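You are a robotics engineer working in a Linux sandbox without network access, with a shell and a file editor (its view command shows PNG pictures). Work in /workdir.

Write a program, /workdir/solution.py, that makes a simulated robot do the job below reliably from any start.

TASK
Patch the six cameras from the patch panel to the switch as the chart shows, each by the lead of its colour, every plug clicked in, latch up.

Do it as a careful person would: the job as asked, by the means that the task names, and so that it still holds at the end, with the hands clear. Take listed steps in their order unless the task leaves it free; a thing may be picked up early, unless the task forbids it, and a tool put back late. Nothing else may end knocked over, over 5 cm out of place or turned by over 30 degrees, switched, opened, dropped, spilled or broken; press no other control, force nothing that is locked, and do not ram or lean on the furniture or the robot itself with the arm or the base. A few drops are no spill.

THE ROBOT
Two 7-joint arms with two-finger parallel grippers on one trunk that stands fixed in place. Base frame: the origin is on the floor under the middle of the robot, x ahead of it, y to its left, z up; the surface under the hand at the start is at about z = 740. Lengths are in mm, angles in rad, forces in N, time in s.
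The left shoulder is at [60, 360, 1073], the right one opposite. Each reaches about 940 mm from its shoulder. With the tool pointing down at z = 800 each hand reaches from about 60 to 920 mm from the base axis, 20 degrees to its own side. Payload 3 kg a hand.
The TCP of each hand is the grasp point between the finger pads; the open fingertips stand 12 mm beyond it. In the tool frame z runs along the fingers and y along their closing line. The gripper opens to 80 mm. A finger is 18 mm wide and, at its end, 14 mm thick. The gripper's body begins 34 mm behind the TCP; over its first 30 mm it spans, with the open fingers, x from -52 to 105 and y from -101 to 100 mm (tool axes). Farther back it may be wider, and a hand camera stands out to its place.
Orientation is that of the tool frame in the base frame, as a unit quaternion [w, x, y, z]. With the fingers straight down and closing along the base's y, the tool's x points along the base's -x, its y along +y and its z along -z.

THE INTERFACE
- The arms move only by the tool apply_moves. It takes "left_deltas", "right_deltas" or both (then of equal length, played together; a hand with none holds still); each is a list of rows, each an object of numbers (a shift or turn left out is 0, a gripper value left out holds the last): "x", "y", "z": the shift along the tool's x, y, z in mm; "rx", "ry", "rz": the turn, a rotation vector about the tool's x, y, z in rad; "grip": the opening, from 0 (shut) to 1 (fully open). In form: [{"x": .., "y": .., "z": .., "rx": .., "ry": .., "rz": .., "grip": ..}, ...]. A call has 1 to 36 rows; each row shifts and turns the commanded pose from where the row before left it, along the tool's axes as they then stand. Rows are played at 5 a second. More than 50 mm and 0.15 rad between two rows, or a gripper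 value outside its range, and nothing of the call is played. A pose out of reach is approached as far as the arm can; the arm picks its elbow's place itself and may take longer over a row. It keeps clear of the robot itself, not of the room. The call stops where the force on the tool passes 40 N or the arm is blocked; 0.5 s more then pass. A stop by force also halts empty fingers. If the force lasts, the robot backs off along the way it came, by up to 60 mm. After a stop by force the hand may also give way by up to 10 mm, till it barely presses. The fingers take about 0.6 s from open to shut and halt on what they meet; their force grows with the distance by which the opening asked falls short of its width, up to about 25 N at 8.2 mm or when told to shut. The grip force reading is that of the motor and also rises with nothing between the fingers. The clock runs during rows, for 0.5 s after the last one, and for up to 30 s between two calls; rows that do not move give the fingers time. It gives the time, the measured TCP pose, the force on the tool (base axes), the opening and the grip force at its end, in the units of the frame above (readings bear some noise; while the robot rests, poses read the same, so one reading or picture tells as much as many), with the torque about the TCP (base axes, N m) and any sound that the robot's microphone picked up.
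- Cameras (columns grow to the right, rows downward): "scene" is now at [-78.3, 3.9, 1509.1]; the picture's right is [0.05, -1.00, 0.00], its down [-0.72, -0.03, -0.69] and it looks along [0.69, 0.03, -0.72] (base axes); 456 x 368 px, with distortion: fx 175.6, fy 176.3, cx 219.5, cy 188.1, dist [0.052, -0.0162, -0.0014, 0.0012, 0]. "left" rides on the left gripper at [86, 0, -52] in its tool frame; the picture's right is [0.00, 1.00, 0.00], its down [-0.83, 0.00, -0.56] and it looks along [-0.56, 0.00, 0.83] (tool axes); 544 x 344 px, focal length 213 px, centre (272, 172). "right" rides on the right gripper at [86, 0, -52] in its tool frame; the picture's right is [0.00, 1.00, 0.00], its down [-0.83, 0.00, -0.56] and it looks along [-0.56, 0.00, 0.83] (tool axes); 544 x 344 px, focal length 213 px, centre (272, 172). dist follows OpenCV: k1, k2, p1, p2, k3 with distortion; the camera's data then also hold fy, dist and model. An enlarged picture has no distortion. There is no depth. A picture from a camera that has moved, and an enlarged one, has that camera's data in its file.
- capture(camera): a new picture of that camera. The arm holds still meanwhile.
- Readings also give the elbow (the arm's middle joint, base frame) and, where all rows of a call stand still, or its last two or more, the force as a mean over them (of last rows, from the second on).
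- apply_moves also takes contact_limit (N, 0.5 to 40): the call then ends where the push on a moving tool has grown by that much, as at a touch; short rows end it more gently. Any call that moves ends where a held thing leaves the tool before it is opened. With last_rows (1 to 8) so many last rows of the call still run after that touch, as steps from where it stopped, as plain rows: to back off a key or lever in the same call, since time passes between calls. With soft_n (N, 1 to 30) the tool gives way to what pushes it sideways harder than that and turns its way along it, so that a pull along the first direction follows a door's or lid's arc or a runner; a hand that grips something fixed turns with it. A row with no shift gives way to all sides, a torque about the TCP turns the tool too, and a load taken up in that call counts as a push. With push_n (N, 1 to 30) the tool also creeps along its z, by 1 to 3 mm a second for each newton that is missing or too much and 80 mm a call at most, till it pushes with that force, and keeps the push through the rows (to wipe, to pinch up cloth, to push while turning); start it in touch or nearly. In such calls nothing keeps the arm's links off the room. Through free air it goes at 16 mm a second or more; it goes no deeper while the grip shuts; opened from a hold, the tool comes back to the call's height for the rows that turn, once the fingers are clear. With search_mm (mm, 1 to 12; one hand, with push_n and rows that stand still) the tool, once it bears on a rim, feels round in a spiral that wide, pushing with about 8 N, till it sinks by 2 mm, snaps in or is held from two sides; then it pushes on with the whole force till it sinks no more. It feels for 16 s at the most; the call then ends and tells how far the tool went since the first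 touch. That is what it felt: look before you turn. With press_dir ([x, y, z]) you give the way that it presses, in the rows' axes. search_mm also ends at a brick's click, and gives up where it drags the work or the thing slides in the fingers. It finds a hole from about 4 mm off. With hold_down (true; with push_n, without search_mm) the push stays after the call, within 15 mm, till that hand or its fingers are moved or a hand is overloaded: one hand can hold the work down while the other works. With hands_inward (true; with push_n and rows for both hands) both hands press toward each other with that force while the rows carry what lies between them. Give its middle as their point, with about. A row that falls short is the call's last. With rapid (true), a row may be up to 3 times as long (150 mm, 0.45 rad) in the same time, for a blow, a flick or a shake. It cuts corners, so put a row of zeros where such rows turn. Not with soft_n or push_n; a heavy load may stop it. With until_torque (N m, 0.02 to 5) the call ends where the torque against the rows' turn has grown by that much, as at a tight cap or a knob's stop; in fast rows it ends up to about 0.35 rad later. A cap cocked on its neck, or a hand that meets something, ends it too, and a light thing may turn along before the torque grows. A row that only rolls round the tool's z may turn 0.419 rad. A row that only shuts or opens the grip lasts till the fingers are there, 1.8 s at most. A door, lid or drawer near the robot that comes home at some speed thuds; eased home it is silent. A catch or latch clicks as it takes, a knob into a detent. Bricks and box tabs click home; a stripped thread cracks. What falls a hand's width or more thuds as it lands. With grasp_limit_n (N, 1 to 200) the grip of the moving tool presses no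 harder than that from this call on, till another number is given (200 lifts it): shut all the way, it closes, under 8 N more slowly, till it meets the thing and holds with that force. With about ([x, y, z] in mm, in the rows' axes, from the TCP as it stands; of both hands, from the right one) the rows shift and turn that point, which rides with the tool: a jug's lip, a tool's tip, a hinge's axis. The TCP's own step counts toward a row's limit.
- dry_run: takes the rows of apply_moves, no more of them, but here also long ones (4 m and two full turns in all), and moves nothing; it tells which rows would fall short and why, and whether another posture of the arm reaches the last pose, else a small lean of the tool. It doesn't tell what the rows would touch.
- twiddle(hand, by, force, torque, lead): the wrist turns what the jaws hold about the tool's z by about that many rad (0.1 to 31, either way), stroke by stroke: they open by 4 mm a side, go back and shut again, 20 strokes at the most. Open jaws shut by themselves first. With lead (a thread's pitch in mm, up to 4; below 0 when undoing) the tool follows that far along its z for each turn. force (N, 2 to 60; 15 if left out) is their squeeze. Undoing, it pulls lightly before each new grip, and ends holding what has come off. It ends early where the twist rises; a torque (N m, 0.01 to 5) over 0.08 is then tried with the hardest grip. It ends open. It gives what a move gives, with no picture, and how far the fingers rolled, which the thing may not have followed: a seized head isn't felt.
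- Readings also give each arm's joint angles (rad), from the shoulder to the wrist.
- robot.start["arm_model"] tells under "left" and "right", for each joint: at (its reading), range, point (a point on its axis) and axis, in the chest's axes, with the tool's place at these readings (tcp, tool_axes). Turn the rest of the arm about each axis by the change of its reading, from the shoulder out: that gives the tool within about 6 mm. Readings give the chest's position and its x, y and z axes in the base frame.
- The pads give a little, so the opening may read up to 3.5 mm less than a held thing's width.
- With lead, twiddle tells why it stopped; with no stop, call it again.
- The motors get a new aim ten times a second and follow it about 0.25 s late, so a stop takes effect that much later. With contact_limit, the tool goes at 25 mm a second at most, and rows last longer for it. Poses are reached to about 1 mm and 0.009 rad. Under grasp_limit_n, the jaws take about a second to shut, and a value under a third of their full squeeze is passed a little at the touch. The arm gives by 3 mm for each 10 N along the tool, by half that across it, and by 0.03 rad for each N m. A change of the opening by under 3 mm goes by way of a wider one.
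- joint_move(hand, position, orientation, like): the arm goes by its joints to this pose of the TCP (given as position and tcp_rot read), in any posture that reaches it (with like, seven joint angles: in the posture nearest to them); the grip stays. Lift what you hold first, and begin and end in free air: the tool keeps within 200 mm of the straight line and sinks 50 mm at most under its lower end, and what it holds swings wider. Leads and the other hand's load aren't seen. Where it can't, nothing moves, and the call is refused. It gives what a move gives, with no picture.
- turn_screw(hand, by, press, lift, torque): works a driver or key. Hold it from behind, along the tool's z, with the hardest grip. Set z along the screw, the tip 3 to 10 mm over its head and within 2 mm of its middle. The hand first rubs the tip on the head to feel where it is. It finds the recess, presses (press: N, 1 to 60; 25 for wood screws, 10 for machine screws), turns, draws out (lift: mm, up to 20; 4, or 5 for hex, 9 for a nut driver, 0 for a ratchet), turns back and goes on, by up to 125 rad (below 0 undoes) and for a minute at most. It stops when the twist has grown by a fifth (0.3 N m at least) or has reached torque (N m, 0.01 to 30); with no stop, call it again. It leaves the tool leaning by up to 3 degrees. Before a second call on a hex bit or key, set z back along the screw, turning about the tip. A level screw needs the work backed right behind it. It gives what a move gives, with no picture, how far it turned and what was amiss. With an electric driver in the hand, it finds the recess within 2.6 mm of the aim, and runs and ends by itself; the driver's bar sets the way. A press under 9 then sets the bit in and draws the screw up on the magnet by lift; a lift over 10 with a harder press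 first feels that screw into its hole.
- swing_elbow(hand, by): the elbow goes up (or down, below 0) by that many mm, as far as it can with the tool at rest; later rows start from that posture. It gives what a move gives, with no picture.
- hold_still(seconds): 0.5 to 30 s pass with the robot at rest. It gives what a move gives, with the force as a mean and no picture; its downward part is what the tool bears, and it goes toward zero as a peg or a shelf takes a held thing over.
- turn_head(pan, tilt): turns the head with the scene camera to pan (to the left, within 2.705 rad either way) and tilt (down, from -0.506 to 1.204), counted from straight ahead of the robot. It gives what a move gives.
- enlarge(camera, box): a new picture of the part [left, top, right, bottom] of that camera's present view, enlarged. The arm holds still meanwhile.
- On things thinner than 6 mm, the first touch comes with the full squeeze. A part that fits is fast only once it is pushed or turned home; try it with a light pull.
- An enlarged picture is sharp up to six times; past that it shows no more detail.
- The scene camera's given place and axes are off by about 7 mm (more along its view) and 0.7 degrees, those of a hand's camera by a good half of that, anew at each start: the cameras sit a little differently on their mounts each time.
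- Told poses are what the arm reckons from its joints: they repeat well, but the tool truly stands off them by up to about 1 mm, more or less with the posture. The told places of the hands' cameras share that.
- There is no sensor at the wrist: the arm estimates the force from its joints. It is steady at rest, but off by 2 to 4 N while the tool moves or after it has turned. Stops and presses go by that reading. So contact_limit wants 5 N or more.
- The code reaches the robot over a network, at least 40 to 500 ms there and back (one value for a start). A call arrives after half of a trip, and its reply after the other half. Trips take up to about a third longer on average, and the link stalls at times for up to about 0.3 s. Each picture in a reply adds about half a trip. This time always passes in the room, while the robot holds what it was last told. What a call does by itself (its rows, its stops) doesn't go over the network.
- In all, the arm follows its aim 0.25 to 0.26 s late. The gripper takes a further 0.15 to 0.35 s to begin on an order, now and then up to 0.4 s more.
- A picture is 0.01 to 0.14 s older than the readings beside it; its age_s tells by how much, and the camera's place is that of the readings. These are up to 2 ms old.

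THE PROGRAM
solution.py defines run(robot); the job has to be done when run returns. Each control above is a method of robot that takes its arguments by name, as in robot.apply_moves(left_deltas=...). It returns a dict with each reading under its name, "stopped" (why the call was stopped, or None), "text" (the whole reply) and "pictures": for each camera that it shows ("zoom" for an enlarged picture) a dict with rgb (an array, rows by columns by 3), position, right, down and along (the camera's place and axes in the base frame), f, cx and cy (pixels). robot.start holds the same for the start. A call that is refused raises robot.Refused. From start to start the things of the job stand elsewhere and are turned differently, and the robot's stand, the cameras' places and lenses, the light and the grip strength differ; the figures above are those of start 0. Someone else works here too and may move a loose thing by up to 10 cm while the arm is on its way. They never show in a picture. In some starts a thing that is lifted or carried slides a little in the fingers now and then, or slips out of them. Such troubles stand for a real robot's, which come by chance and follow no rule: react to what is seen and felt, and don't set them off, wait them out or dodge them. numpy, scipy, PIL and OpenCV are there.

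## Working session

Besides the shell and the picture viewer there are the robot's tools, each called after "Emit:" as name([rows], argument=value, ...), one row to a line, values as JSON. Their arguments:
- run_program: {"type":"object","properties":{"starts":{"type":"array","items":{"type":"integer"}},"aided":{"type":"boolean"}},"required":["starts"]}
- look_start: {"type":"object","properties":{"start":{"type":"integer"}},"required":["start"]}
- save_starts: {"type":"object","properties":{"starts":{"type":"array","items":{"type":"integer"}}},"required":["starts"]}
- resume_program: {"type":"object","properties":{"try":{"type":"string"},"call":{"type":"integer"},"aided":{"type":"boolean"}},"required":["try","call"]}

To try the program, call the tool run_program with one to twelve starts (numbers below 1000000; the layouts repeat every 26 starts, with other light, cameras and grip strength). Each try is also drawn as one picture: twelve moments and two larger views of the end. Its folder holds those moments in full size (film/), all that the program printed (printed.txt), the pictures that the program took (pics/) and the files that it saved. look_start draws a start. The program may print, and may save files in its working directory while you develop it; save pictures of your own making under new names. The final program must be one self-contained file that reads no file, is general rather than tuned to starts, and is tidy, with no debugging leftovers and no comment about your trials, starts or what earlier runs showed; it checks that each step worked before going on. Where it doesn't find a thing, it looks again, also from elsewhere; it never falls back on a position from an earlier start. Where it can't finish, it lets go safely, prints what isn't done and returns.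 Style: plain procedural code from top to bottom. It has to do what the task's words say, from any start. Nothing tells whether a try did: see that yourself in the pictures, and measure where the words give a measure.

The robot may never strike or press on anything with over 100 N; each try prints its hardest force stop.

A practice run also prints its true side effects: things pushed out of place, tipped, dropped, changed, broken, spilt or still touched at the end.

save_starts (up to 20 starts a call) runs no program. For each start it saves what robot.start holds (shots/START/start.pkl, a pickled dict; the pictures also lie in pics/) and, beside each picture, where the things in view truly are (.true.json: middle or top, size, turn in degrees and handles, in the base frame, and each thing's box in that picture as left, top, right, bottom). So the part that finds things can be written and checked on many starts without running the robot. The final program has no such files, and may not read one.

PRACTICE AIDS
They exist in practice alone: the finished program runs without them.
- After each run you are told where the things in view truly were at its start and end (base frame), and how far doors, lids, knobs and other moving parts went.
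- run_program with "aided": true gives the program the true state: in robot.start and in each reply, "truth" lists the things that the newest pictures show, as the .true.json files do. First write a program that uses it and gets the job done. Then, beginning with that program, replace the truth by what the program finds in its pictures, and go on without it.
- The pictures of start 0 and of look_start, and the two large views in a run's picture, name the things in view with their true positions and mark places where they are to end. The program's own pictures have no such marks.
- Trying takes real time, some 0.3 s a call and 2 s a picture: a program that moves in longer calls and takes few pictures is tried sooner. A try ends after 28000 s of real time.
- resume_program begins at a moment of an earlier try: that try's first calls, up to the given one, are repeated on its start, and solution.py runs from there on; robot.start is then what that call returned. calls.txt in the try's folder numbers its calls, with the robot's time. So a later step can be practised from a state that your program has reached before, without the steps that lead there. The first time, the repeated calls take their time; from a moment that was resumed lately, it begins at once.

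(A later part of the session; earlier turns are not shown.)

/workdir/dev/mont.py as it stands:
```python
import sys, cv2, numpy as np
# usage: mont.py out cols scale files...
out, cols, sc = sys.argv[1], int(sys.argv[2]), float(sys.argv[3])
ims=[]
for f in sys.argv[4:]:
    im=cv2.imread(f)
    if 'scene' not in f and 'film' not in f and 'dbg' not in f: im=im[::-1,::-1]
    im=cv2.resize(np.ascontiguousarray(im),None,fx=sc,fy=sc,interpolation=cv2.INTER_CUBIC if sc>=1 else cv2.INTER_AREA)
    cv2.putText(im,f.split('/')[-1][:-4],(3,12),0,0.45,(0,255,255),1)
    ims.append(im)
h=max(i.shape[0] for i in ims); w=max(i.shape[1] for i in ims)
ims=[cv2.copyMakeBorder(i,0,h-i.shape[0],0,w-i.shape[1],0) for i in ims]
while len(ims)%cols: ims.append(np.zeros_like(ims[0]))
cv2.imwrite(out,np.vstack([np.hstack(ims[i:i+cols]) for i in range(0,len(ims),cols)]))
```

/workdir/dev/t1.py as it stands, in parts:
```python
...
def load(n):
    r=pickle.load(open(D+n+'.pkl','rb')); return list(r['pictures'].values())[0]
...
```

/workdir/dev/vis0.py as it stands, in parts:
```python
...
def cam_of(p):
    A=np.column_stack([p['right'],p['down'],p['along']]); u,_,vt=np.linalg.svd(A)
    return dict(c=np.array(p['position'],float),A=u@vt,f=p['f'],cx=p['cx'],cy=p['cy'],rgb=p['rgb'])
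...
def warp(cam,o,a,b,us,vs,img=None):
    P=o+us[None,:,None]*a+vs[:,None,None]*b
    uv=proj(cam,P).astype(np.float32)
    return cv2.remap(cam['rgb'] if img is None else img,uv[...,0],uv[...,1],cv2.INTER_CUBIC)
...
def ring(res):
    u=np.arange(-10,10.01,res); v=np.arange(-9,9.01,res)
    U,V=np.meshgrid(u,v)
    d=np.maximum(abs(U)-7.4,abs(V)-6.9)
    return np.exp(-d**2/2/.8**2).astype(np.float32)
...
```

View /workdir/pics/m3.png

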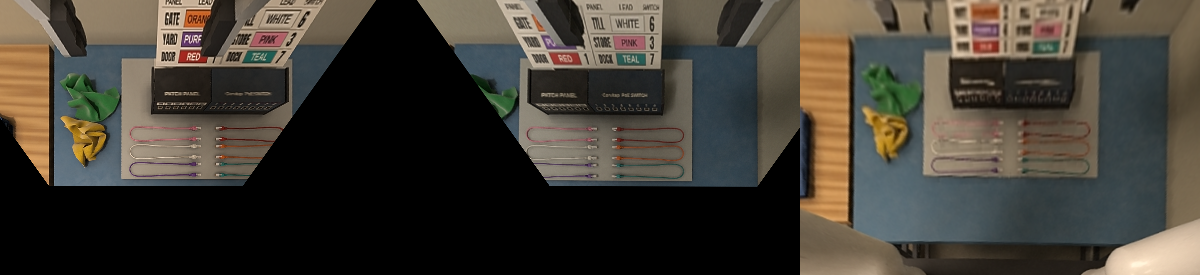

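```bash
cd /workdir; python3 - <<'EOF'
import pickle,cv2,sys
sys.path.insert(0,'/workdir/dev')
from vis0 import *
z=pickle.load(open('/workdir/runs/006_start0/left_c5.pkl','rb')); c=cam_of(z['pictures']['zoom'])
a=warp(c,np.array([735,-25,788.]),np.array([0,-1,0]),np.array([0,0,-1]),np.arange(-180,-30,.1),np.arange(-35,20,.1))
import json
p=json.load(open('/workdir/runs/005_start0/pics/031_zoom.json')); p={k:np.array(v) for k,v in p.items()}; p['rgb']=cv2.imread('/workdir/runs/005_start0/pics/031_zoom.png')[...,::-1].copy()
b=warp(cam_of(p),np.array([735,-25,788.]),np.array([0,-1,0]),np.array([0,0,-1]),np.arange(-210,-60,.1),np.arange(-15,15,.1))
im=np.vstack([a,b]); im=(255*(im/255.)**.6).astype(np.uint8)
cv2.imwrite('/workdir/pics/m3.png',im[...,::-1])
EOF
```

```text
(no output)
```

View /workdir/pics/m3.png

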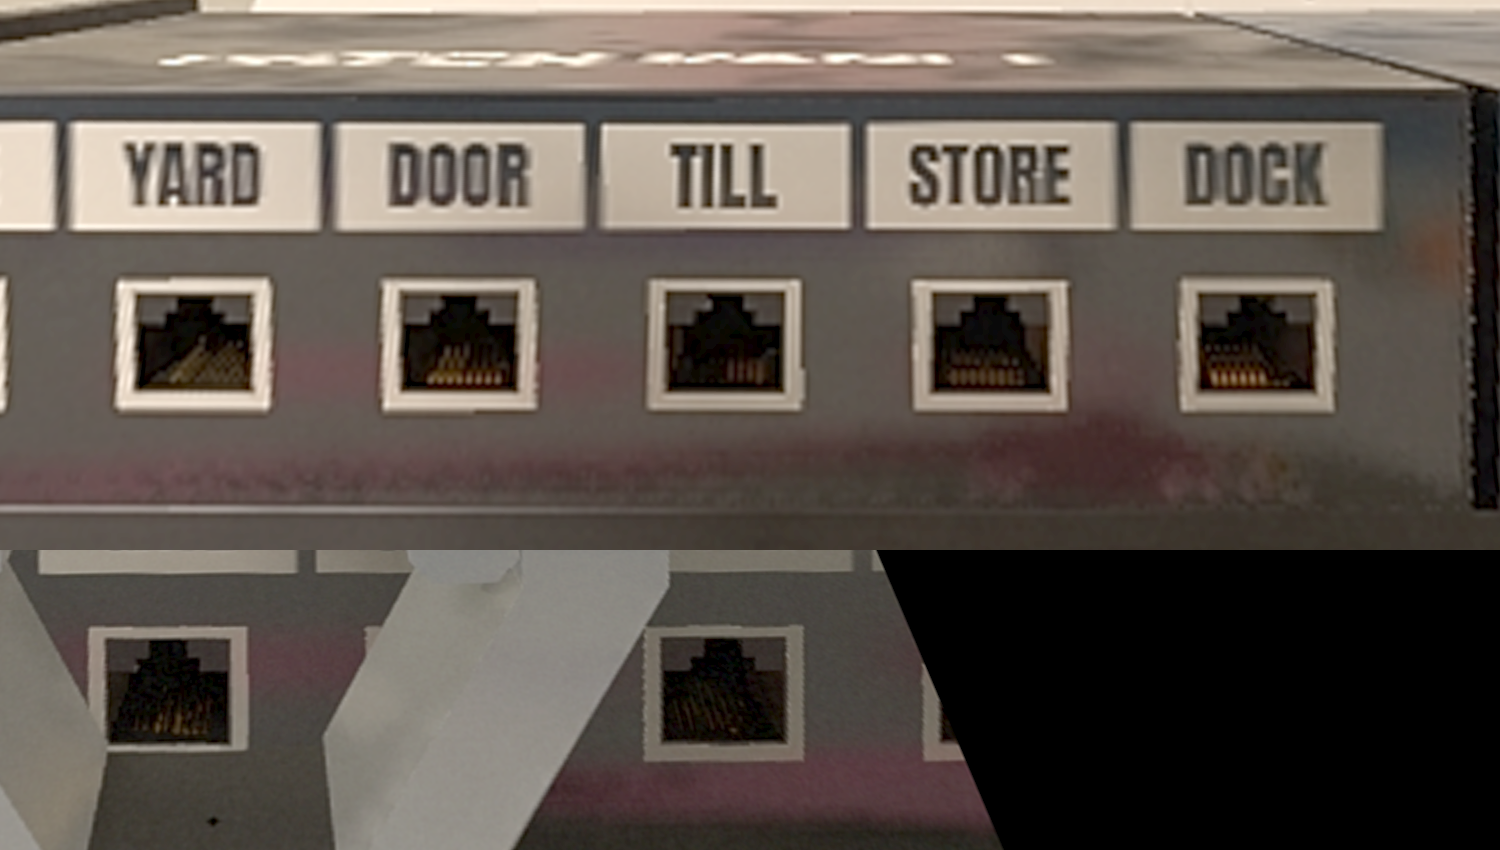

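```bash
cd /workdir; sed -i 's/abs(U)-7.4,abs(V)-6.9/abs(U)-7.15,abs(V)-6.0/; s/r\[1\]>.8/r[1]>.7/' dev/vis0.py; python3 dev/vis0.py
```

```text
0 right 52 score 0.93 [737.757 -26.261 789.154  -0.001  -3.843   0.359  -1.793  -0.01    0.006  -0.002  28.432  48.221] rms 0.41
     told mount [ 85.241  -0.231 -51.409  -0.563  -0.      0.826] [0.277 0.536 0.398 0.002 0.003 0.001]
0 left 49 score 0.90 [735.488 -26.402 786.484  -0.005  -1.704  -1.596  -5.134  -0.     -0.001   0.002  27.921  47.772] rms 0.13
     told mount [ 86.864  -1.098 -51.731  -0.563   0.      0.827] [0.517 0.42  0.469 0.002 0.002 0.001]
4 right 52 score 0.90 [794.329 -29.47  787.168   0.011  -2.018  -0.481   0.607  -0.002  -0.007  -0.001  28.276  48.186] rms 0.38
     told mount [ 86.362  -1.607 -51.64   -0.562  -0.001   0.827] [0.424 0.302 0.784 0.001 0.002 0.   ]
4 left 50 score 0.89 [792.247 -28.819 786.822   0.013   0.183   0.576   2.207   0.003  -0.003  -0.006  28.064  48.298] rms 0.26
     told mount [ 87.709   0.205 -52.422  -0.562   0.      0.827] [0.137 0.374 0.384 0.001 0.001 0.001]
10 right 52 score 0.93 [ 747.98  -126.483  787.044   -0.031    1.132    0.644   -3.004    0.006    0.004   -0.012   28.035   47.529] rms 0.54
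     told mount [ 86.856   0.738 -52.26   -0.563  -0.      0.827] [0.492 0.273 0.363 0.001 0.001 0.001]
10 left 48 score 0.92 [ 750.938 -126.135  786.807   -0.035    1.749   -0.171    0.528   -0.001   -0.005    0.005   27.283   47.245] rms 1.06
     told mount [ 85.814   0.321 -51.542  -0.562  -0.      0.827] [0.386 0.419 0.353 0.001 0.001 0.   ]
```

```bash
cd /workdir; cat > dev/base.py <<'EOF'
import numpy as np, cv2, pickle, time
from scipy.spatial.transform import Rotation as Rot
np.set_printoptions(precision=2, suppress=True, linewidth=200)
S = {'cmd': {}}

def log(*a):
    with open('log.txt', 'a') as f: print(*a, file=f)

def note(r):
    S['r'] = r
    return r

def pose(hand):
    r = S['r']
    q = r[hand + '_tcp_rot']
    return np.array(r[hand + '_position'], float), Rot.from_quat([q[1], q[2], q[3], q[0]]).as_matrix()

def begin(robot):
    note(robot.start if 'left_position' in robot.start else robot.hold_still(seconds=0.5))
    for h in ('left', 'right'): S['cmd'][h] = pose(h)

DOWN = np.array([[-1., 0, 0], [0, 1, 0], [0, 0, -1]])

def ori(yaw=0., pitch=0., roll=0.):
    return Rot.from_euler('ZXY', [yaw, roll, -pitch], degrees=True).as_matrix() @ DOWN

def rows_to(p0, R0, p1, R1, step=40., rstep=0.14, n=None):
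    rv = Rot.from_matrix(R0.T @ R1).as_rotvec()
    if n is None:
        n = max(1, int(np.ceil(np.linalg.norm(p1 - p0) / step)), int(np.ceil(np.linalg.norm(rv) / rstep)))
    rows = []
    R = R0
    for i in range(n):
        d = R.T @ (p1 - p0) / n
        rows.append(dict(x=d[0], y=d[1], z=d[2], rx=rv[0] / n, ry=rv[1] / n, rz=rv[2] / n))
        R = R @ Rot.from_rotvec(rv / n).as_matrix()
    return [{k: float(v) for k, v in r.items()} for r in rows]

USUAL = ('position', 'tcp_rot', 'wrist_force', 'torque', 'width', 'gripper_force', 'joint', 'elbow', 'chest', 'head', 'mean force', 't: ')
def brief(r, hand, tag=''):
    extra = [l for l in r['text'].split('\n') if not any(u in l.split(':')[0] + ': ' for u in USUAL) or 'stop' in l]
    log(tag, 't', r['t'], r[hand + '_position'], 'F', r[hand + '_wrist_force'], 'w', r[hand + '_width'], 'el', r[hand + '_elbow'], extra)

def go(robot, hand, p, R=None, grip=None, step=40., **kw):
    p0, R0 = S['cmd'][hand]
    if R is None: R = R0
    p = np.array(p, float)
    rows = rows_to(p0, R0, p, R, step)
    if grip is not None: rows[0]['grip'] = grip
    S['cmd'][hand] = (p, R)
    for i in range(0, len(rows), 36):
        r = note(robot.apply_moves(**{hand + '_deltas': rows[i:i + 36]}, **kw))
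        if r['stopped'] or 'push_n' in kw:
            S['cmd'][hand] = pose(hand); break
    brief(r, hand, 'go %s' % p)
    return r

def grip(robot, hand, w, **kw):
    r = note(robot.apply_moves(**{hand + '_deltas': [dict(grip=w / 80)]}, **kw)); brief(r, hand, 'grip %s' % w)
    return r

def keep(name, r):
    pickle.dump(r, open(name + '.pkl', 'wb'))

def tr(r, name):
    for t in r.get('truth') or []:
        if name in t['name']: log('   ', t)

def look(robot, hand, target, half):
    p, R = pose(hand)
    c = p + R @ [86, 0, -52]
    d = R.T @ (np.array(target) - c)
    z = d @ [-.56, 0, .828]
    u = 272 + 212.8 * d[1] / z; v = 172 + 212.8 * (d @ [-.828, 0, -.56]) / z
    return robot.enlarge(camera=hand, box=[int(max(0, u - half)), int(max(0, v - half * .63)), int(min(544, u + half)), int(min(344, v + half * .63))])
EOF
cat dev/base.py > solution.py; cat >> solution.py <<'EOF'

def run(robot):
    begin(robot)
    t0 = time.time()
    Z = [200, 205, 344, 296]
    go(robot, 'left', [560, 200, 980], ori(-90, 20))
    go(robot, 'right', [497, -81, 800], ori(90, 12), grip=17 / 80)
    go(robot, 'right', [497, -81, 772], ori(90, 12))
    r = go(robot, 'right', [497, -81, 752], ori(90, 12), step=1, contact_limit=5)
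    p, R = pose('right')
    r = go(robot, 'right', [497, -81, p[2] + 1], ori(90, 12))
    robot.enlarge(camera='right', box=Z)
    grip(robot, 'right', 0)
    robot.enlarge(camera='right', box=Z)
    go(robot, 'right', [497, -81, 820], ori(90, 12), step=20)
    r = robot.capture(camera='left'); tr(r, 'teal')
    go(robot, 'left', [620, 230, 900], ori(-90, 35))
    J = np.array([735, -25.5 + 52, 785.6])
    dz = p[2] + 1 - 753
    go(robot, 'right', J + [-45, 0, dz], ori(0, 12), step=20)
    r = robot.capture(camera='left'); tr(r, 'teal')
    robot.enlarge(camera='right', box=Z)
    r = go(robot, 'right', J + [-32, 0, dz], ori(0, 12), step=5)
    robot.enlarge(camera='right', box=Z)
    look(robot, 'left', J + [-20, 0, 0], 45)
    r = go(robot, 'right', J + [-8, 0, dz], ori(0, 12), step=1, contact_limit=6)
    robot.enlarge(camera='right', box=Z)
    r = look(robot, 'left', J + [-20, 0, 0], 45); tr(r, 'teal')
    r = note(robot.apply_moves(right_deltas=[{}] * 10, push_n=15, search_mm=3, press_dir=list(ori(0, 12).T @ [1, 0, 0]))); brief(r, 'right')
    S['cmd']['right'] = pose('right')
    robot.enlarge(camera='right', box=Z)
    r = look(robot, 'left', J + [-20, 0, 0], 45); tr(r, 'teal')
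    log(time.time() - t0)
EOF
cat > dev/show.sh <<'EOF'
#!/bin/bash
# show.sh [cols] [scale] : newest run's log and pictures
d=$(ls -dt /workdir/runs/*/ | head -1); cd $d; echo $d; cut -c1-420 log.txt
python3 /workdir/dev/mont.py /workdir/pics/m3.png ${1:-3} ${2:-1} $(ls pics/*.png | grep -v 000_)
EOF
chmod +x dev/show.sh
```

```text
(no output)
```

Emit:
run_program(starts=[0], aided=true)

```text
start 0: the program ran to its end; ended at 54 s after 23 calls; force stops 0; side effects: patch rack is still touched; picture: runs/007_start0/film.png
truly, at the start (base frame, mm): orange patch lead middle [589.0, -218.0, 751.0]; first orange patch plug middle [568.0, -76.0, 753.0], turned 0.0 degrees; second orange patch plug middle [611.0, -76.0, 753.0], turned 0.0 degrees; purple patch lead middle [520.0, 169.0, 751.0]; first purple patch plug middle [499.0, 27.0, 753.0], turned 180.0 degrees; second purple patch plug middle [541.0, 27.0, 753.0], turned 180.0 degrees; red patch lead middle [659.0, -218.0, 751.0]; first red patch plug middle [638.0, -76.0, 753.0], turned 0.0 degrees; second red patch plug middle [681.0, -76.0, 753.0], turned 0.0 degrees; white patch lead middle [590.0, 169.0, 751.0]; first white patch plug middle [569.0, 27.0, 753.0], turned 180.0 degrees; second white patch plug middle [611.0, 27.0, 753.0], turned 180.0 degrees; pink patch lead middle [660.0, 169.0, 751.0]; first pink patch plug middle [639.0, 27.0, 753.0], turned 180.0 degrees; second pink patch plug middle [681.0, 27.0, 753.0], turned 180.0 degrees; teal patch lead middle [519.0, -218.0, 751.0]
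truly, at the end (base frame, mm): orange patch lead middle [589.0, -218.0, 751.0]; first orange patch plug middle [569.0, -76.0, 753.0], turned 0.0 degrees; second orange patch plug middle [611.0, -76.0, 753.0], turned 0.0 degrees; purple patch lead middle [520.0, 169.0, 751.0]; first purple patch plug middle [499.0, 27.0, 753.0], turned -180.0 degrees; second purple patch plug middle [541.0, 27.0, 753.0], turned 180.0 degrees; red patch lead middle [659.0, -218.0, 751.0]; first red patch plug middle [639.0, -76.0, 753.0], turned 0.0 degrees; second red patch plug middle [681.0, -76.0, 753.0], turned 0.0 degrees; white patch lead middle [590.0, 169.0, 751.0]; first white patch plug middle [569.0, 27.0, 753.0], turned 180.0 degrees; second white patch plug middle [611.0, 27.0, 753.0], turned 180.0 degrees; pink patch lead middle [660.0, 169.0, 751.0]; first pink patch plug middle [639.0, 27.0, 753.0], turned 180.0 degrees; second pink patch plug middle [681.0, 27.0, 753.0], turned 180.0 degrees; teal patch lead middle [519.0, -218.0, 751.0]
```

```bash
/workdir/dev/show.sh
```

```text
/workdir/runs/007_start0/
go [560. 200. 980.] t 3.2 [560.3, 200.2, 979.8] F [0.7, 0.5, 0.3] w 79.9 el [149.0, 339.0, 1387.0] []
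go [497. -81. 800.] t 6.6 [496.2, -81.1, 800.1] F [0.0, -1.6, 0.2] w 17.0 el [254.1, -292.0, 1326.9] []
go [497. -81. 772.] t 7.8 [497.0, -80.4, 772.1] F [0.1, -2.2, 0.9] w 17.0 el [273.1, -286.0, 1309.1] []
go [497. -81. 752.] t 10.0 [497.1, -80.7, 769.7] F [0.3, -0.5, -1.1] w 17.0 el [273.8, -285.8, 1308.0] ["stopped in row 6 (right hand): the force on the tool changed by as much as was asked; the commanded pose now lies on the row's line, as far along as the tool got"]
go [497.  -81.  770.7] t 11.2 [496.2, -81.0, 771.1] F [0.7, 0.3, -0.8] w 17.0 el [273.1, -286.0, 1309.0] []
grip 0 t 13.7 [496.1, -81.0, 771.1] F [-1.0, 0.2, -1.5] w 0.0 el [273.1, -286.0, 1309.0] []
go [497. -81. 820.] t 16.2 [496.0, -81.9, 819.8] F [0.3, 0.7, -1.8] w 0.0 el [239.9, -297.9, 1337.8] []
    {'name': 'teal patch lead', 'centre': [519.0, -218.0, 751.0], 'corners': [[497.0, -97.0, 753.0], [502.0, -324.0, 750.0], [535.0, -324.0, 750.0], [540.0, -97.0, 753.0]], 'top_z': 753.0}
go [620. 230. 900.] t 18.7 [620.8, 230.0, 900.5] F [1.4, -0.4, 0.5] w 79.9 el [242.1, 345.0, 1344.0] []
go [690.   26.5 803.3] t 22.1 [689.7, 25.9, 804.7] F [0.3, 1.0, 0.1] w 0.0 el [276.0, -155.0, 1207.9] []
    {'name': 'teal patch lead', 'centre': [519.0, -218.0, 751.0], 'corners': [[497.0, -97.0, 753.0], [502.0, -324.0, 750.0], [535.0, -324.0, 750.0], [540.0, -97.0, 753.0]], 'top_z': 753.0}
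go [703.   26.5 803.3] t 25.5 [702.4, 26.5, 803.6] F [0.2, 1.8, 1.5] w 0.0 el [283.0, -157.0, 1199.0] []
go [727.   26.5 803.3] t 32.8 [725.9, 25.9, 804.2] F [-4.2, -0.2, 0.8] w 0.0 el [296.0, -161.0, 1180.0] []
    {'name': 'teal patch lead', 'centre': [519.0, -218.0, 751.0], 'corners': [[497.0, -97.0, 753.0], [502.0, -324.0, 750.0], [535.0, -324.0, 750.0], [540.0, -97.0, 753.0]], 'top_z': 753.0}
 t 51.9 [726.2, 28.4, 807.8] F [-10.3, 1.0, -0.6] w 0.0 el [294.9, -159.0, 1177.9] ['the right tool went since the first touch: [0.4, 0.9, 3.9]']
    {'name': 'teal patch lead', 'centre': [519.0, -218.0, 751.0], 'corners': [[497.0, -97.0, 753.0], [502.0, -324.0, 750.0], [535.0, -324.0, 750.0], [541.0, -97.0, 753.0]], 'top_z': 753.0}
97.30153679847717
```

View /workdir/pics/m3.png

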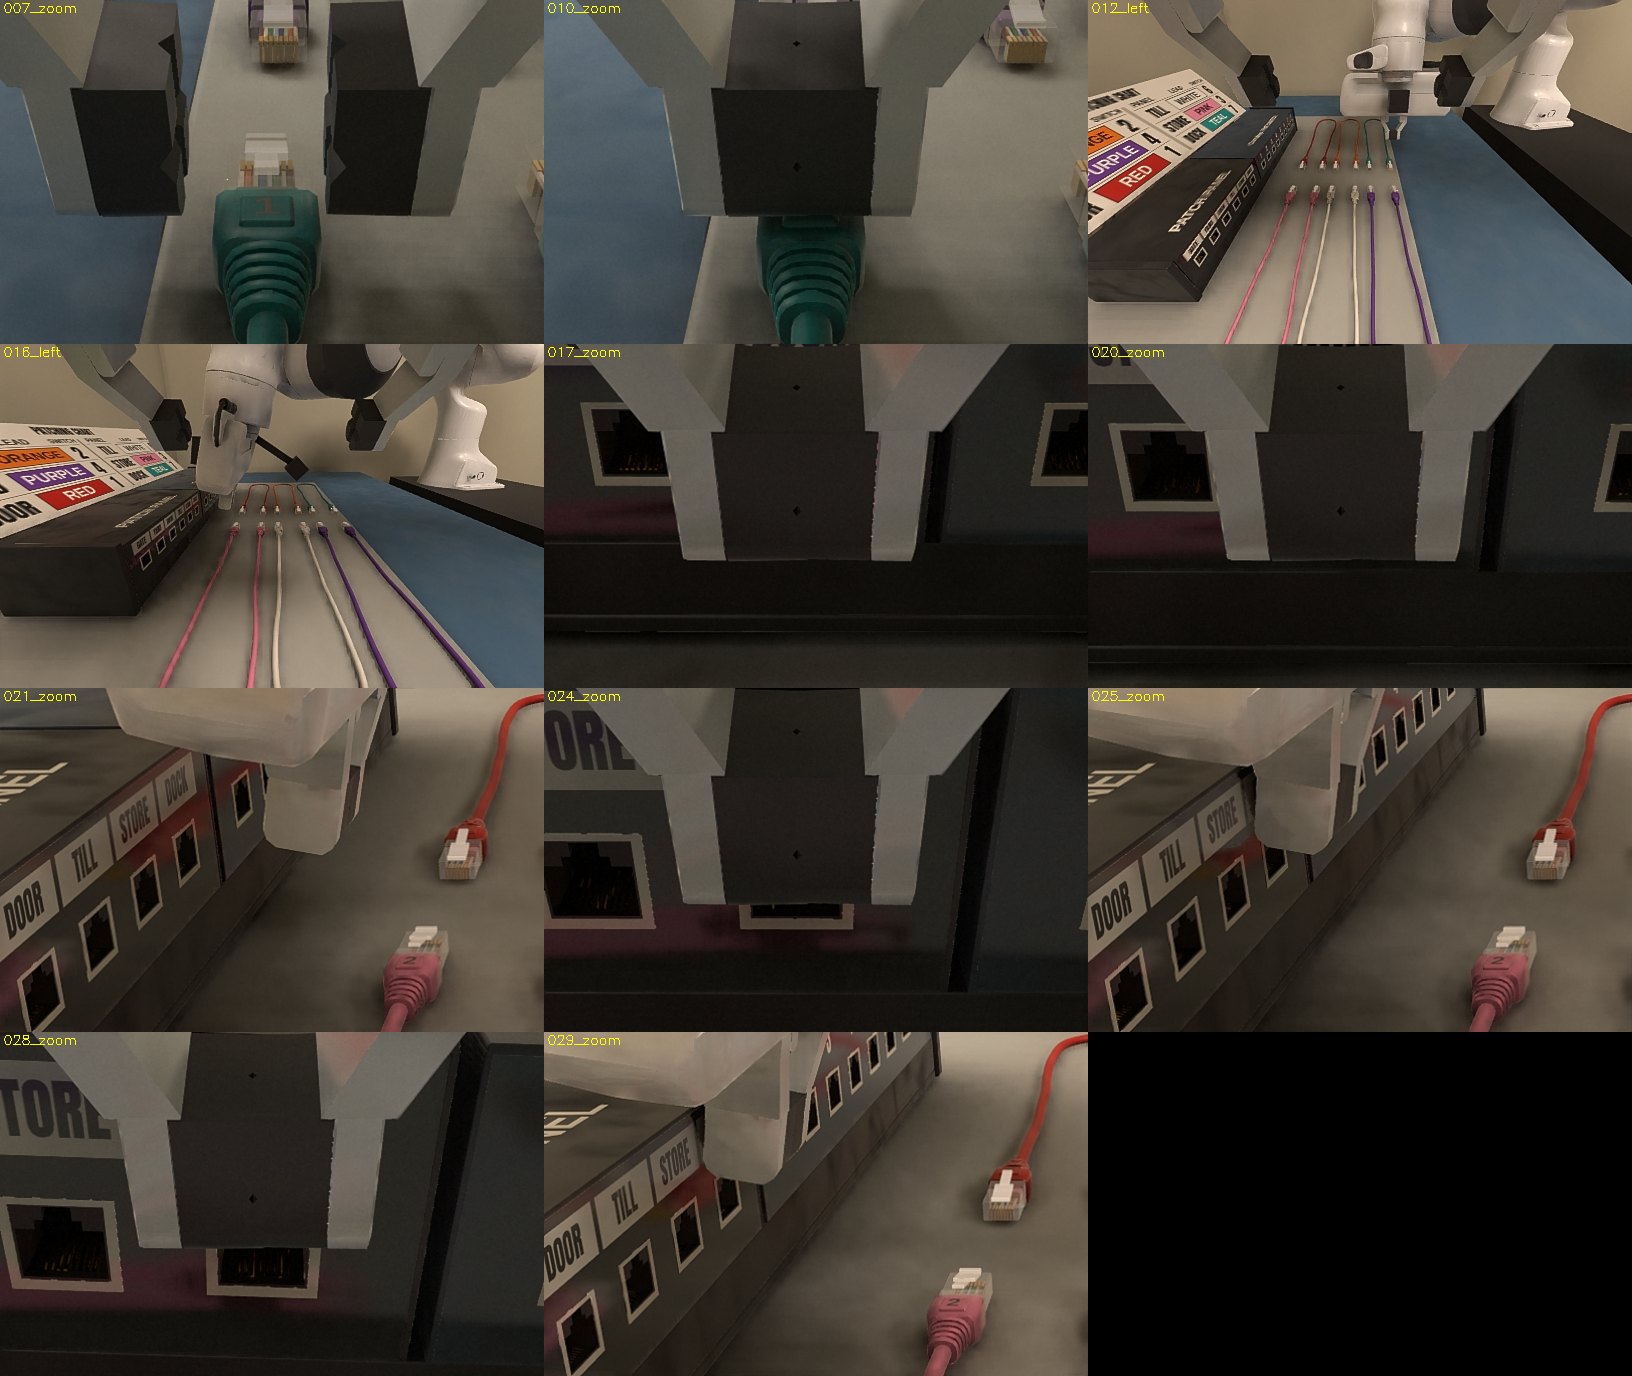

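```bash
cd /workdir; cat dev/base.py > solution.py; cat >> solution.py <<'EOF'

def run(robot):
    begin(robot)
    t0 = time.time()
    Z = [200, 195, 344, 286]
    go(robot, 'left', [560, 200, 980], ori(-90, 20))
    go(robot, 'right', [497.5, -81, 800], ori(90, 12), grip=26 / 80)
    for z in (770, 766, 763, 761, 760, 759, 758, 757, 756):
        r = go(robot, 'right', [497.5, -81, z], ori(90, 12))
    r = go(robot, 'right', [497.5, -81, 760], ori(90, 12))
    robot.enlarge(camera='right', box=Z)
    grip(robot, 'right', 0)
    p, R = pose('right')
    keep('g', robot.enlarge(camera='right', box=Z))
    go(robot, 'right', [497, -81, 820], ori(90, 12), step=20)
    r = robot.capture(camera='left'); tr(r, 'teal')
    go(robot, 'left', [620, 230, 900], ori(-90, 35))
    J = np.array([735, -25.5 + 52, 785.6])
    dz = p[2] - 753
    go(robot, 'right', J + [-45, 0, dz], ori(0, 12), step=20)
    r = robot.capture(camera='left'); tr(r, 'teal')
    keep('h', robot.enlarge(camera='right', box=Z))
    r = go(robot, 'right', J + [-32, 0, dz], ori(0, 12), step=5)
    keep('i', robot.enlarge(camera='right', box=Z))
    keep('il', look(robot, 'left', J + [-20, 0, 0], 45))
    r = go(robot, 'right', J + [-8, 0, dz], ori(0, 12), step=1, contact_limit=6)
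    robot.enlarge(camera='right', box=Z)
    r = look(robot, 'left', J + [-20, 0, 0], 45); tr(r, 'teal')
    r = note(robot.apply_moves(right_deltas=[{}] * 10, push_n=15, search_mm=3, press_dir=list(ori(0, 12).T @ [1, 0, 0]))); brief(r, 'right')
    S['cmd']['right'] = pose('right')
    robot.enlarge(camera='right', box=Z)
    r = look(robot, 'left', J + [-20, 0, 0], 45); tr(r, 'teal')
    log(time.time() - t0)
EOF
```

```text
(no output)
```

Emit:
run_program(starts=[0], aided=true)

```text
start 0: the program ran to its end; ended at 54 s after 30 calls; force stops 0; side effects: patch teal a is still touched; picture: runs/008_start0/film.png
truly, at the start (base frame, mm): orange patch lead middle [589.0, -218.0, 751.0]; first orange patch plug middle [568.0, -76.0, 753.0], turned 0.0 degrees; second orange patch plug middle [611.0, -76.0, 753.0], turned 0.0 degrees; purple patch lead middle [520.0, 169.0, 751.0]; first purple patch plug middle [499.0, 27.0, 753.0], turned 180.0 degrees; second purple patch plug middle [541.0, 27.0, 753.0], turned 180.0 degrees; red patch lead middle [659.0, -218.0, 751.0]; first red patch plug middle [638.0, -76.0, 753.0], turned 0.0 degrees; second red patch plug middle [681.0, -76.0, 753.0], turned 0.0 degrees; white patch lead middle [590.0, 169.0, 751.0]; first white patch plug middle [569.0, 27.0, 753.0], turned 180.0 degrees; second white patch plug middle [611.0, 27.0, 753.0], turned 180.0 degrees; pink patch lead middle [660.0, 169.0, 751.0]; first pink patch plug middle [639.0, 27.0, 753.0], turned 180.0 degrees; second pink patch plug middle [681.0, 27.0, 753.0], turned 180.0 degrees; teal patch lead middle [519.0, -218.0, 751.0]
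truly, at the end (base frame, mm): orange patch lead middle [592.0, -218.0, 751.0]; first orange patch plug middle [600.0, -81.0, 753.0], turned -18.0 degrees; second orange patch plug middle [617.0, -76.0, 753.0], turned -4.0 degrees; purple patch lead middle [520.0, 169.0, 751.0]; first purple patch plug middle [499.0, 27.0, 753.0], turned 180.0 degrees; second purple patch plug middle [541.0, 27.0, 753.0], turned -180.0 degrees; red patch lead middle [659.0, -218.0, 751.0]; first red patch plug middle [639.0, -76.0, 753.0], turned 0.0 degrees; second red patch plug middle [681.0, -76.0, 753.0], turned 0.0 degrees; white patch lead middle [590.0, 169.0, 751.0]; first white patch plug middle [569.0, 27.0, 753.0], turned 180.0 degrees; second white patch plug middle [611.0, 27.0, 753.0], turned 180.0 degrees; pink patch lead middle [660.0, 169.0, 751.0]; first pink patch plug middle [639.0, 27.0, 753.0], turned -180.0 degrees; second pink patch plug middle [681.0, 27.0, 753.0], turned -180.0 degrees; teal patch lead middle [555.0, -37.0, 759.0]
```

```bash
/workdir/dev/show.sh
```

```text
/workdir/runs/008_start0/
go [560. 200. 980.] t 3.2 [560.3, 200.2, 979.8] F [0.7, 0.5, 0.3] w 79.9 el [149.0, 339.0, 1387.0] []
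go [497.5 -81.  800. ] t 6.7 [497.1, -81.3, 800.0] F [0.0, -0.5, 0.2] w 26.3 el [254.1, -292.0, 1326.9] []
go [497.5 -81.  770. ] t 8.1 [497.0, -81.1, 770.3] F [-0.4, -0.6, -0.1] w 26.3 el [274.0, -286.1, 1307.8] []
go [497.5 -81.  766. ] t 9.3 [496.9, -81.1, 765.6] F [0.6, -1.2, 0.3] w 26.3 el [277.0, -284.9, 1304.9] []
go [497.5 -81.  763. ] t 10.5 [497.1, -81.2, 762.6] F [-0.7, -0.8, -1.0] w 26.3 el [279.2, -285.0, 1304.1] []
go [497.5 -81.  761. ] t 11.8 [496.9, -81.1, 761.0] F [-1.8, -1.3, -0.6] w 26.3 el [280.1, -284.1, 1302.1] []
go [497.5 -81.  760. ] t 13.0 [496.9, -81.1, 761.0] F [-2.5, -1.7, 1.1] w 26.3 el [280.1, -284.1, 1302.1] []
go [497.5 -81.  759. ] t 14.2 [496.9, -81.1, 761.0] F [-3.1, -1.7, 4.1] w 26.3 el [280.1, -284.1, 1302.1] []
go [497.5 -81.  758. ] t 15.4 [496.9, -81.1, 761.0] F [-3.5, -1.7, 6.5] w 26.3 el [280.1, -284.1, 1302.1] []
go [497.5 -81.  757. ] t 16.7 [496.9, -81.1, 761.0] F [-4.5, -2.3, 9.2] w 26.3 el [280.1, -284.1, 1302.1] []
go [497.5 -81.  756. ] t 18.1 [496.9, -81.1, 761.0] F [-5.4, -2.6, 11.6] w 26.3 el [280.1, -284.1, 1302.1] []
go [497.5 -81.  760. ] t 19.4 [496.9, -81.1, 761.0] F [-1.7, -1.5, 1.7] w 26.3 el [280.1, -284.1, 1302.1] []
grip 0 t 22.0 [497.1, -81.1, 761.0] F [-0.8, -2.1, 3.6] w 12.6 el [280.1, -284.1, 1302.1] []
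go [497. -81. 820.] t 24.6 [496.7, -81.6, 819.5] F [-0.4, -0.5, -1.6] w 12.6 el [240.9, -298.1, 1338.0] []
    {'name': 'teal patch lead', 'centre': [520.0, -216.0, 767.0], 'corners': [[496.0, -98.0, 812.0], [501.0, -317.0, 753.0], [534.0, -322.0, 750.0], [540.0, -97.0, 753.0]], 'top_z': 812.0}
go [620. 230. 900.] t 27.0 [620.5, 229.9, 901.0] F [1.6, -0.7, 0.4] w 79.9 el [241.9, 344.9, 1344.1] []
go [690.   26.5 793.6] t 30.4 [690.0, 26.4, 794.0] F [-0.8, -1.1, 1.4] w 12.6 el [278.0, -153.8, 1202.1] []
    {'name': 'teal patch lead', 'centre': [535.0, -60.0, 758.0], 'corners': [[446.0, -67.0, 745.0], [491.0, -144.0, 751.0], [672.0, 27.0, 785.0], [672.0, 27.0, 785.0]], 'top_z': 785.0}
go [703.   26.5 793.6] t 33.6 [702.4, 25.9, 793.4] F [-0.1, -0.5, 0.5] w 12.6 el [282.1, -152.0, 1191.0] []
go [727.   26.5 793.6] t 41.0 [723.1, 26.7, 794.1] F [-0.7, 0.3, 0.8] w 12.6 el [293.0, -155.9, 1175.1] ['heard: snap', "stopped in row 23 (right hand): the force on the tool changed by as much as was asked; the commanded pose now lies on the row's line, as far along as the tool got"]
    {'name': 'teal patch lead', 'centre': [555.0, -37.0, 759.0], 'corners': [[464.0, -22.0, 748.0], [505.0, -114.0, 750.0], [705.0, 27.0, 786.0], [705.0, 27.0, 786.0]], 'top_z': 786.0}
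 t 51.7 [723.3, 26.6, 794.1] F [-1.1, 0.9, 0.1] w 12.6 el [296.0, -158.9, 1175.0] ['the right tool went since the first touch: [0.1, -0.1, -0.1]', 'stopped in row 10 (right hand): it sank and bears again, or is held from two sides; the commanded pose is now the measured one']
    {'name': 'teal patch lead', 'centre': [555.0, -37.0, 759.0], 'corners': [[464.0, -21.0, 749.0], [495.0, -106.0, 750.0], [705.0, 27.0, 786.0], [705.0, 27.0, 786.0]], 'top_z': 786.0}
133.1441466808319
```

View /workdir/pics/m3.png

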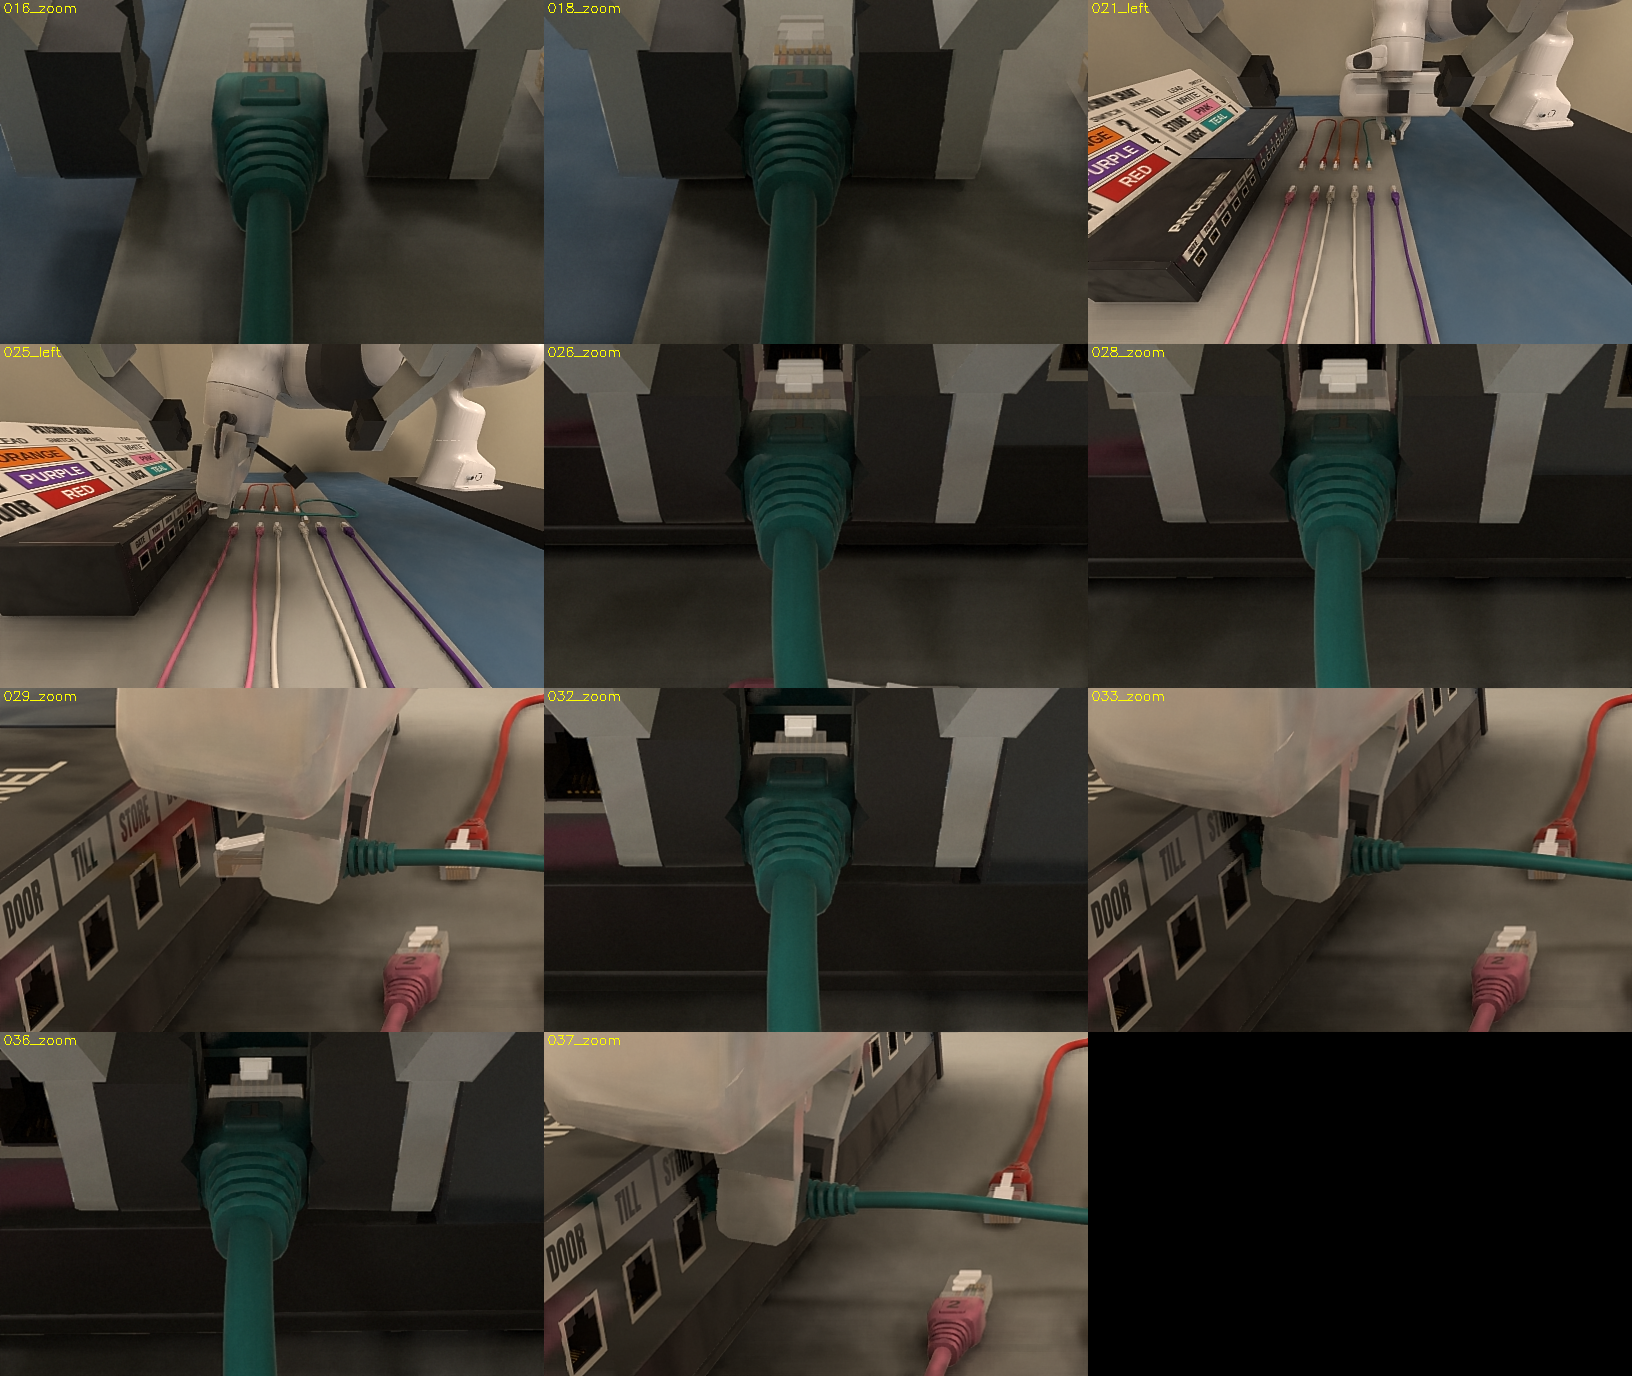

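```bash
cd /workdir; cat dev/base.py > solution.py; cat >> solution.py <<'EOF'

def run(robot):
    begin(robot)
    t0 = time.time()
    grip(robot, 'right', 16)
    robot.enlarge(camera='right', box=[200, 205, 344, 296])
    p, R = pose('right')
    go(robot, 'right', p + [-3, 0, 60])
    go(robot, 'left', [560, 300, 1000], ori(-90, 20))
    go(robot, 'right', [640, -30, 940], ori(0, -15), grip=1)
    r = robot.capture(camera='right'); tr(r, 'teal')
    robot.capture(camera='left')
    robot.hold_still(seconds=10)
    r = robot.enlarge(camera='right', box=[136, 30, 408, 202]); tr(r, 'teal')
    log(time.time() - t0)
EOF
```

```text
(no output)
```

Emit:
resume_program(try="008_start0", call=28, aided=true)

```text
start 0: the program ran to its end; ended at 74 s after 9 calls; force stops 0; side effects: none; picture: runs/009_start0/film.png
truly, at the start (base frame, mm): orange patch lead middle [589.0, -218.0, 751.0]; first orange patch plug middle [568.0, -76.0, 753.0], turned 0.0 degrees; second orange patch plug middle [611.0, -76.0, 753.0], turned 0.0 degrees; purple patch lead middle [520.0, 169.0, 751.0]; first purple patch plug middle [499.0, 27.0, 753.0], turned 180.0 degrees; second purple patch plug middle [541.0, 27.0, 753.0], turned 180.0 degrees; red patch lead middle [659.0, -218.0, 751.0]; first red patch plug middle [638.0, -76.0, 753.0], turned 0.0 degrees; second red patch plug middle [681.0, -76.0, 753.0], turned 0.0 degrees; white patch lead middle [590.0, 169.0, 751.0]; first white patch plug middle [569.0, 27.0, 753.0], turned 180.0 degrees; second white patch plug middle [611.0, 27.0, 753.0], turned 180.0 degrees; pink patch lead middle [660.0, 169.0, 751.0]; first pink patch plug middle [639.0, 27.0, 753.0], turned 180.0 degrees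; second pink patch plug middle [681.0, 27.0, 753.0], turned 180.0 degrees; teal patch lead middle [519.0, -218.0, 751.0]
truly, at the end (base frame, mm): orange patch lead middle [592.0, -218.0, 751.0]; first orange patch plug middle [599.0, -80.0, 753.0], turned -18.0 degrees; second orange patch plug middle [616.0, -76.0, 753.0], turned -4.0 degrees; purple patch lead middle [520.0, 169.0, 751.0]; first purple patch plug middle [499.0, 27.0, 753.0], turned 180.0 degrees; second purple patch plug middle [541.0, 27.0, 753.0], turned -180.0 degrees; red patch lead middle [659.0, -218.0, 751.0]; first red patch plug middle [639.0, -76.0, 753.0], turned 0.0 degrees; second red patch plug middle [681.0, -76.0, 753.0], turned 0.0 degrees; white patch lead middle [590.0, 169.0, 751.0]; first white patch plug middle [569.0, 27.0, 753.0], turned 180.0 degrees; second white patch plug middle [611.0, 27.0, 753.0], turned 180.0 degrees; pink patch lead middle [660.0, 169.0, 751.0]; first pink patch plug middle [639.0, 27.0, 753.0], turned -180.0 degrees; second pink patch plug middle [681.0, 27.0, 753.0], turned -180.0 degrees; teal patch lead middle [555.0, -37.0, 759.0]
```

```bash
/workdir/dev/show.sh 2 1.3
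```

```text
/workdir/runs/009_start0/
grip 16 t 53.6 [723.1, 26.6, 794.0] F [-0.7, 0.5, 0.0] w 15.5 el [295.9, -159.1, 1174.9] []
go [720.1  26.6 854. ] t 55.9 [719.7, 26.4, 853.0] F [0.4, -0.1, 0.7] w 15.5 el [281.9, -164.8, 1211.9] []
go [ 560.  300. 1000.] t 57.8 [560.4, 300.7, 999.7] F [0.7, -1.9, -0.1] w 79.9 el [131.9, 358.8, 1392.0] []
go [640. -30. 940.] t 59.8 [639.9, -30.2, 940.7] F [-0.1, 0.5, 0.5] w 79.5 el [268.0, -212.1, 1276.0] []
    {'name': 'teal patch lead', 'centre': [555.0, -37.0, 759.0], 'corners': [[464.0, -22.0, 749.0], [505.0, -113.0, 750.0], [706.0, 27.0, 786.0], [706.0, 27.0, 786.0]], 'top_z': 786.0}
    {'name': 'teal patch lead', 'centre': [555.0, -37.0, 759.0], 'corners': [[464.0, -22.0, 749.0], [505.0, -113.0, 750.0], [706.0, 27.0, 786.0], [706.0, 27.0, 786.0]], 'top_z': 786.0}
19.769060373306274
```

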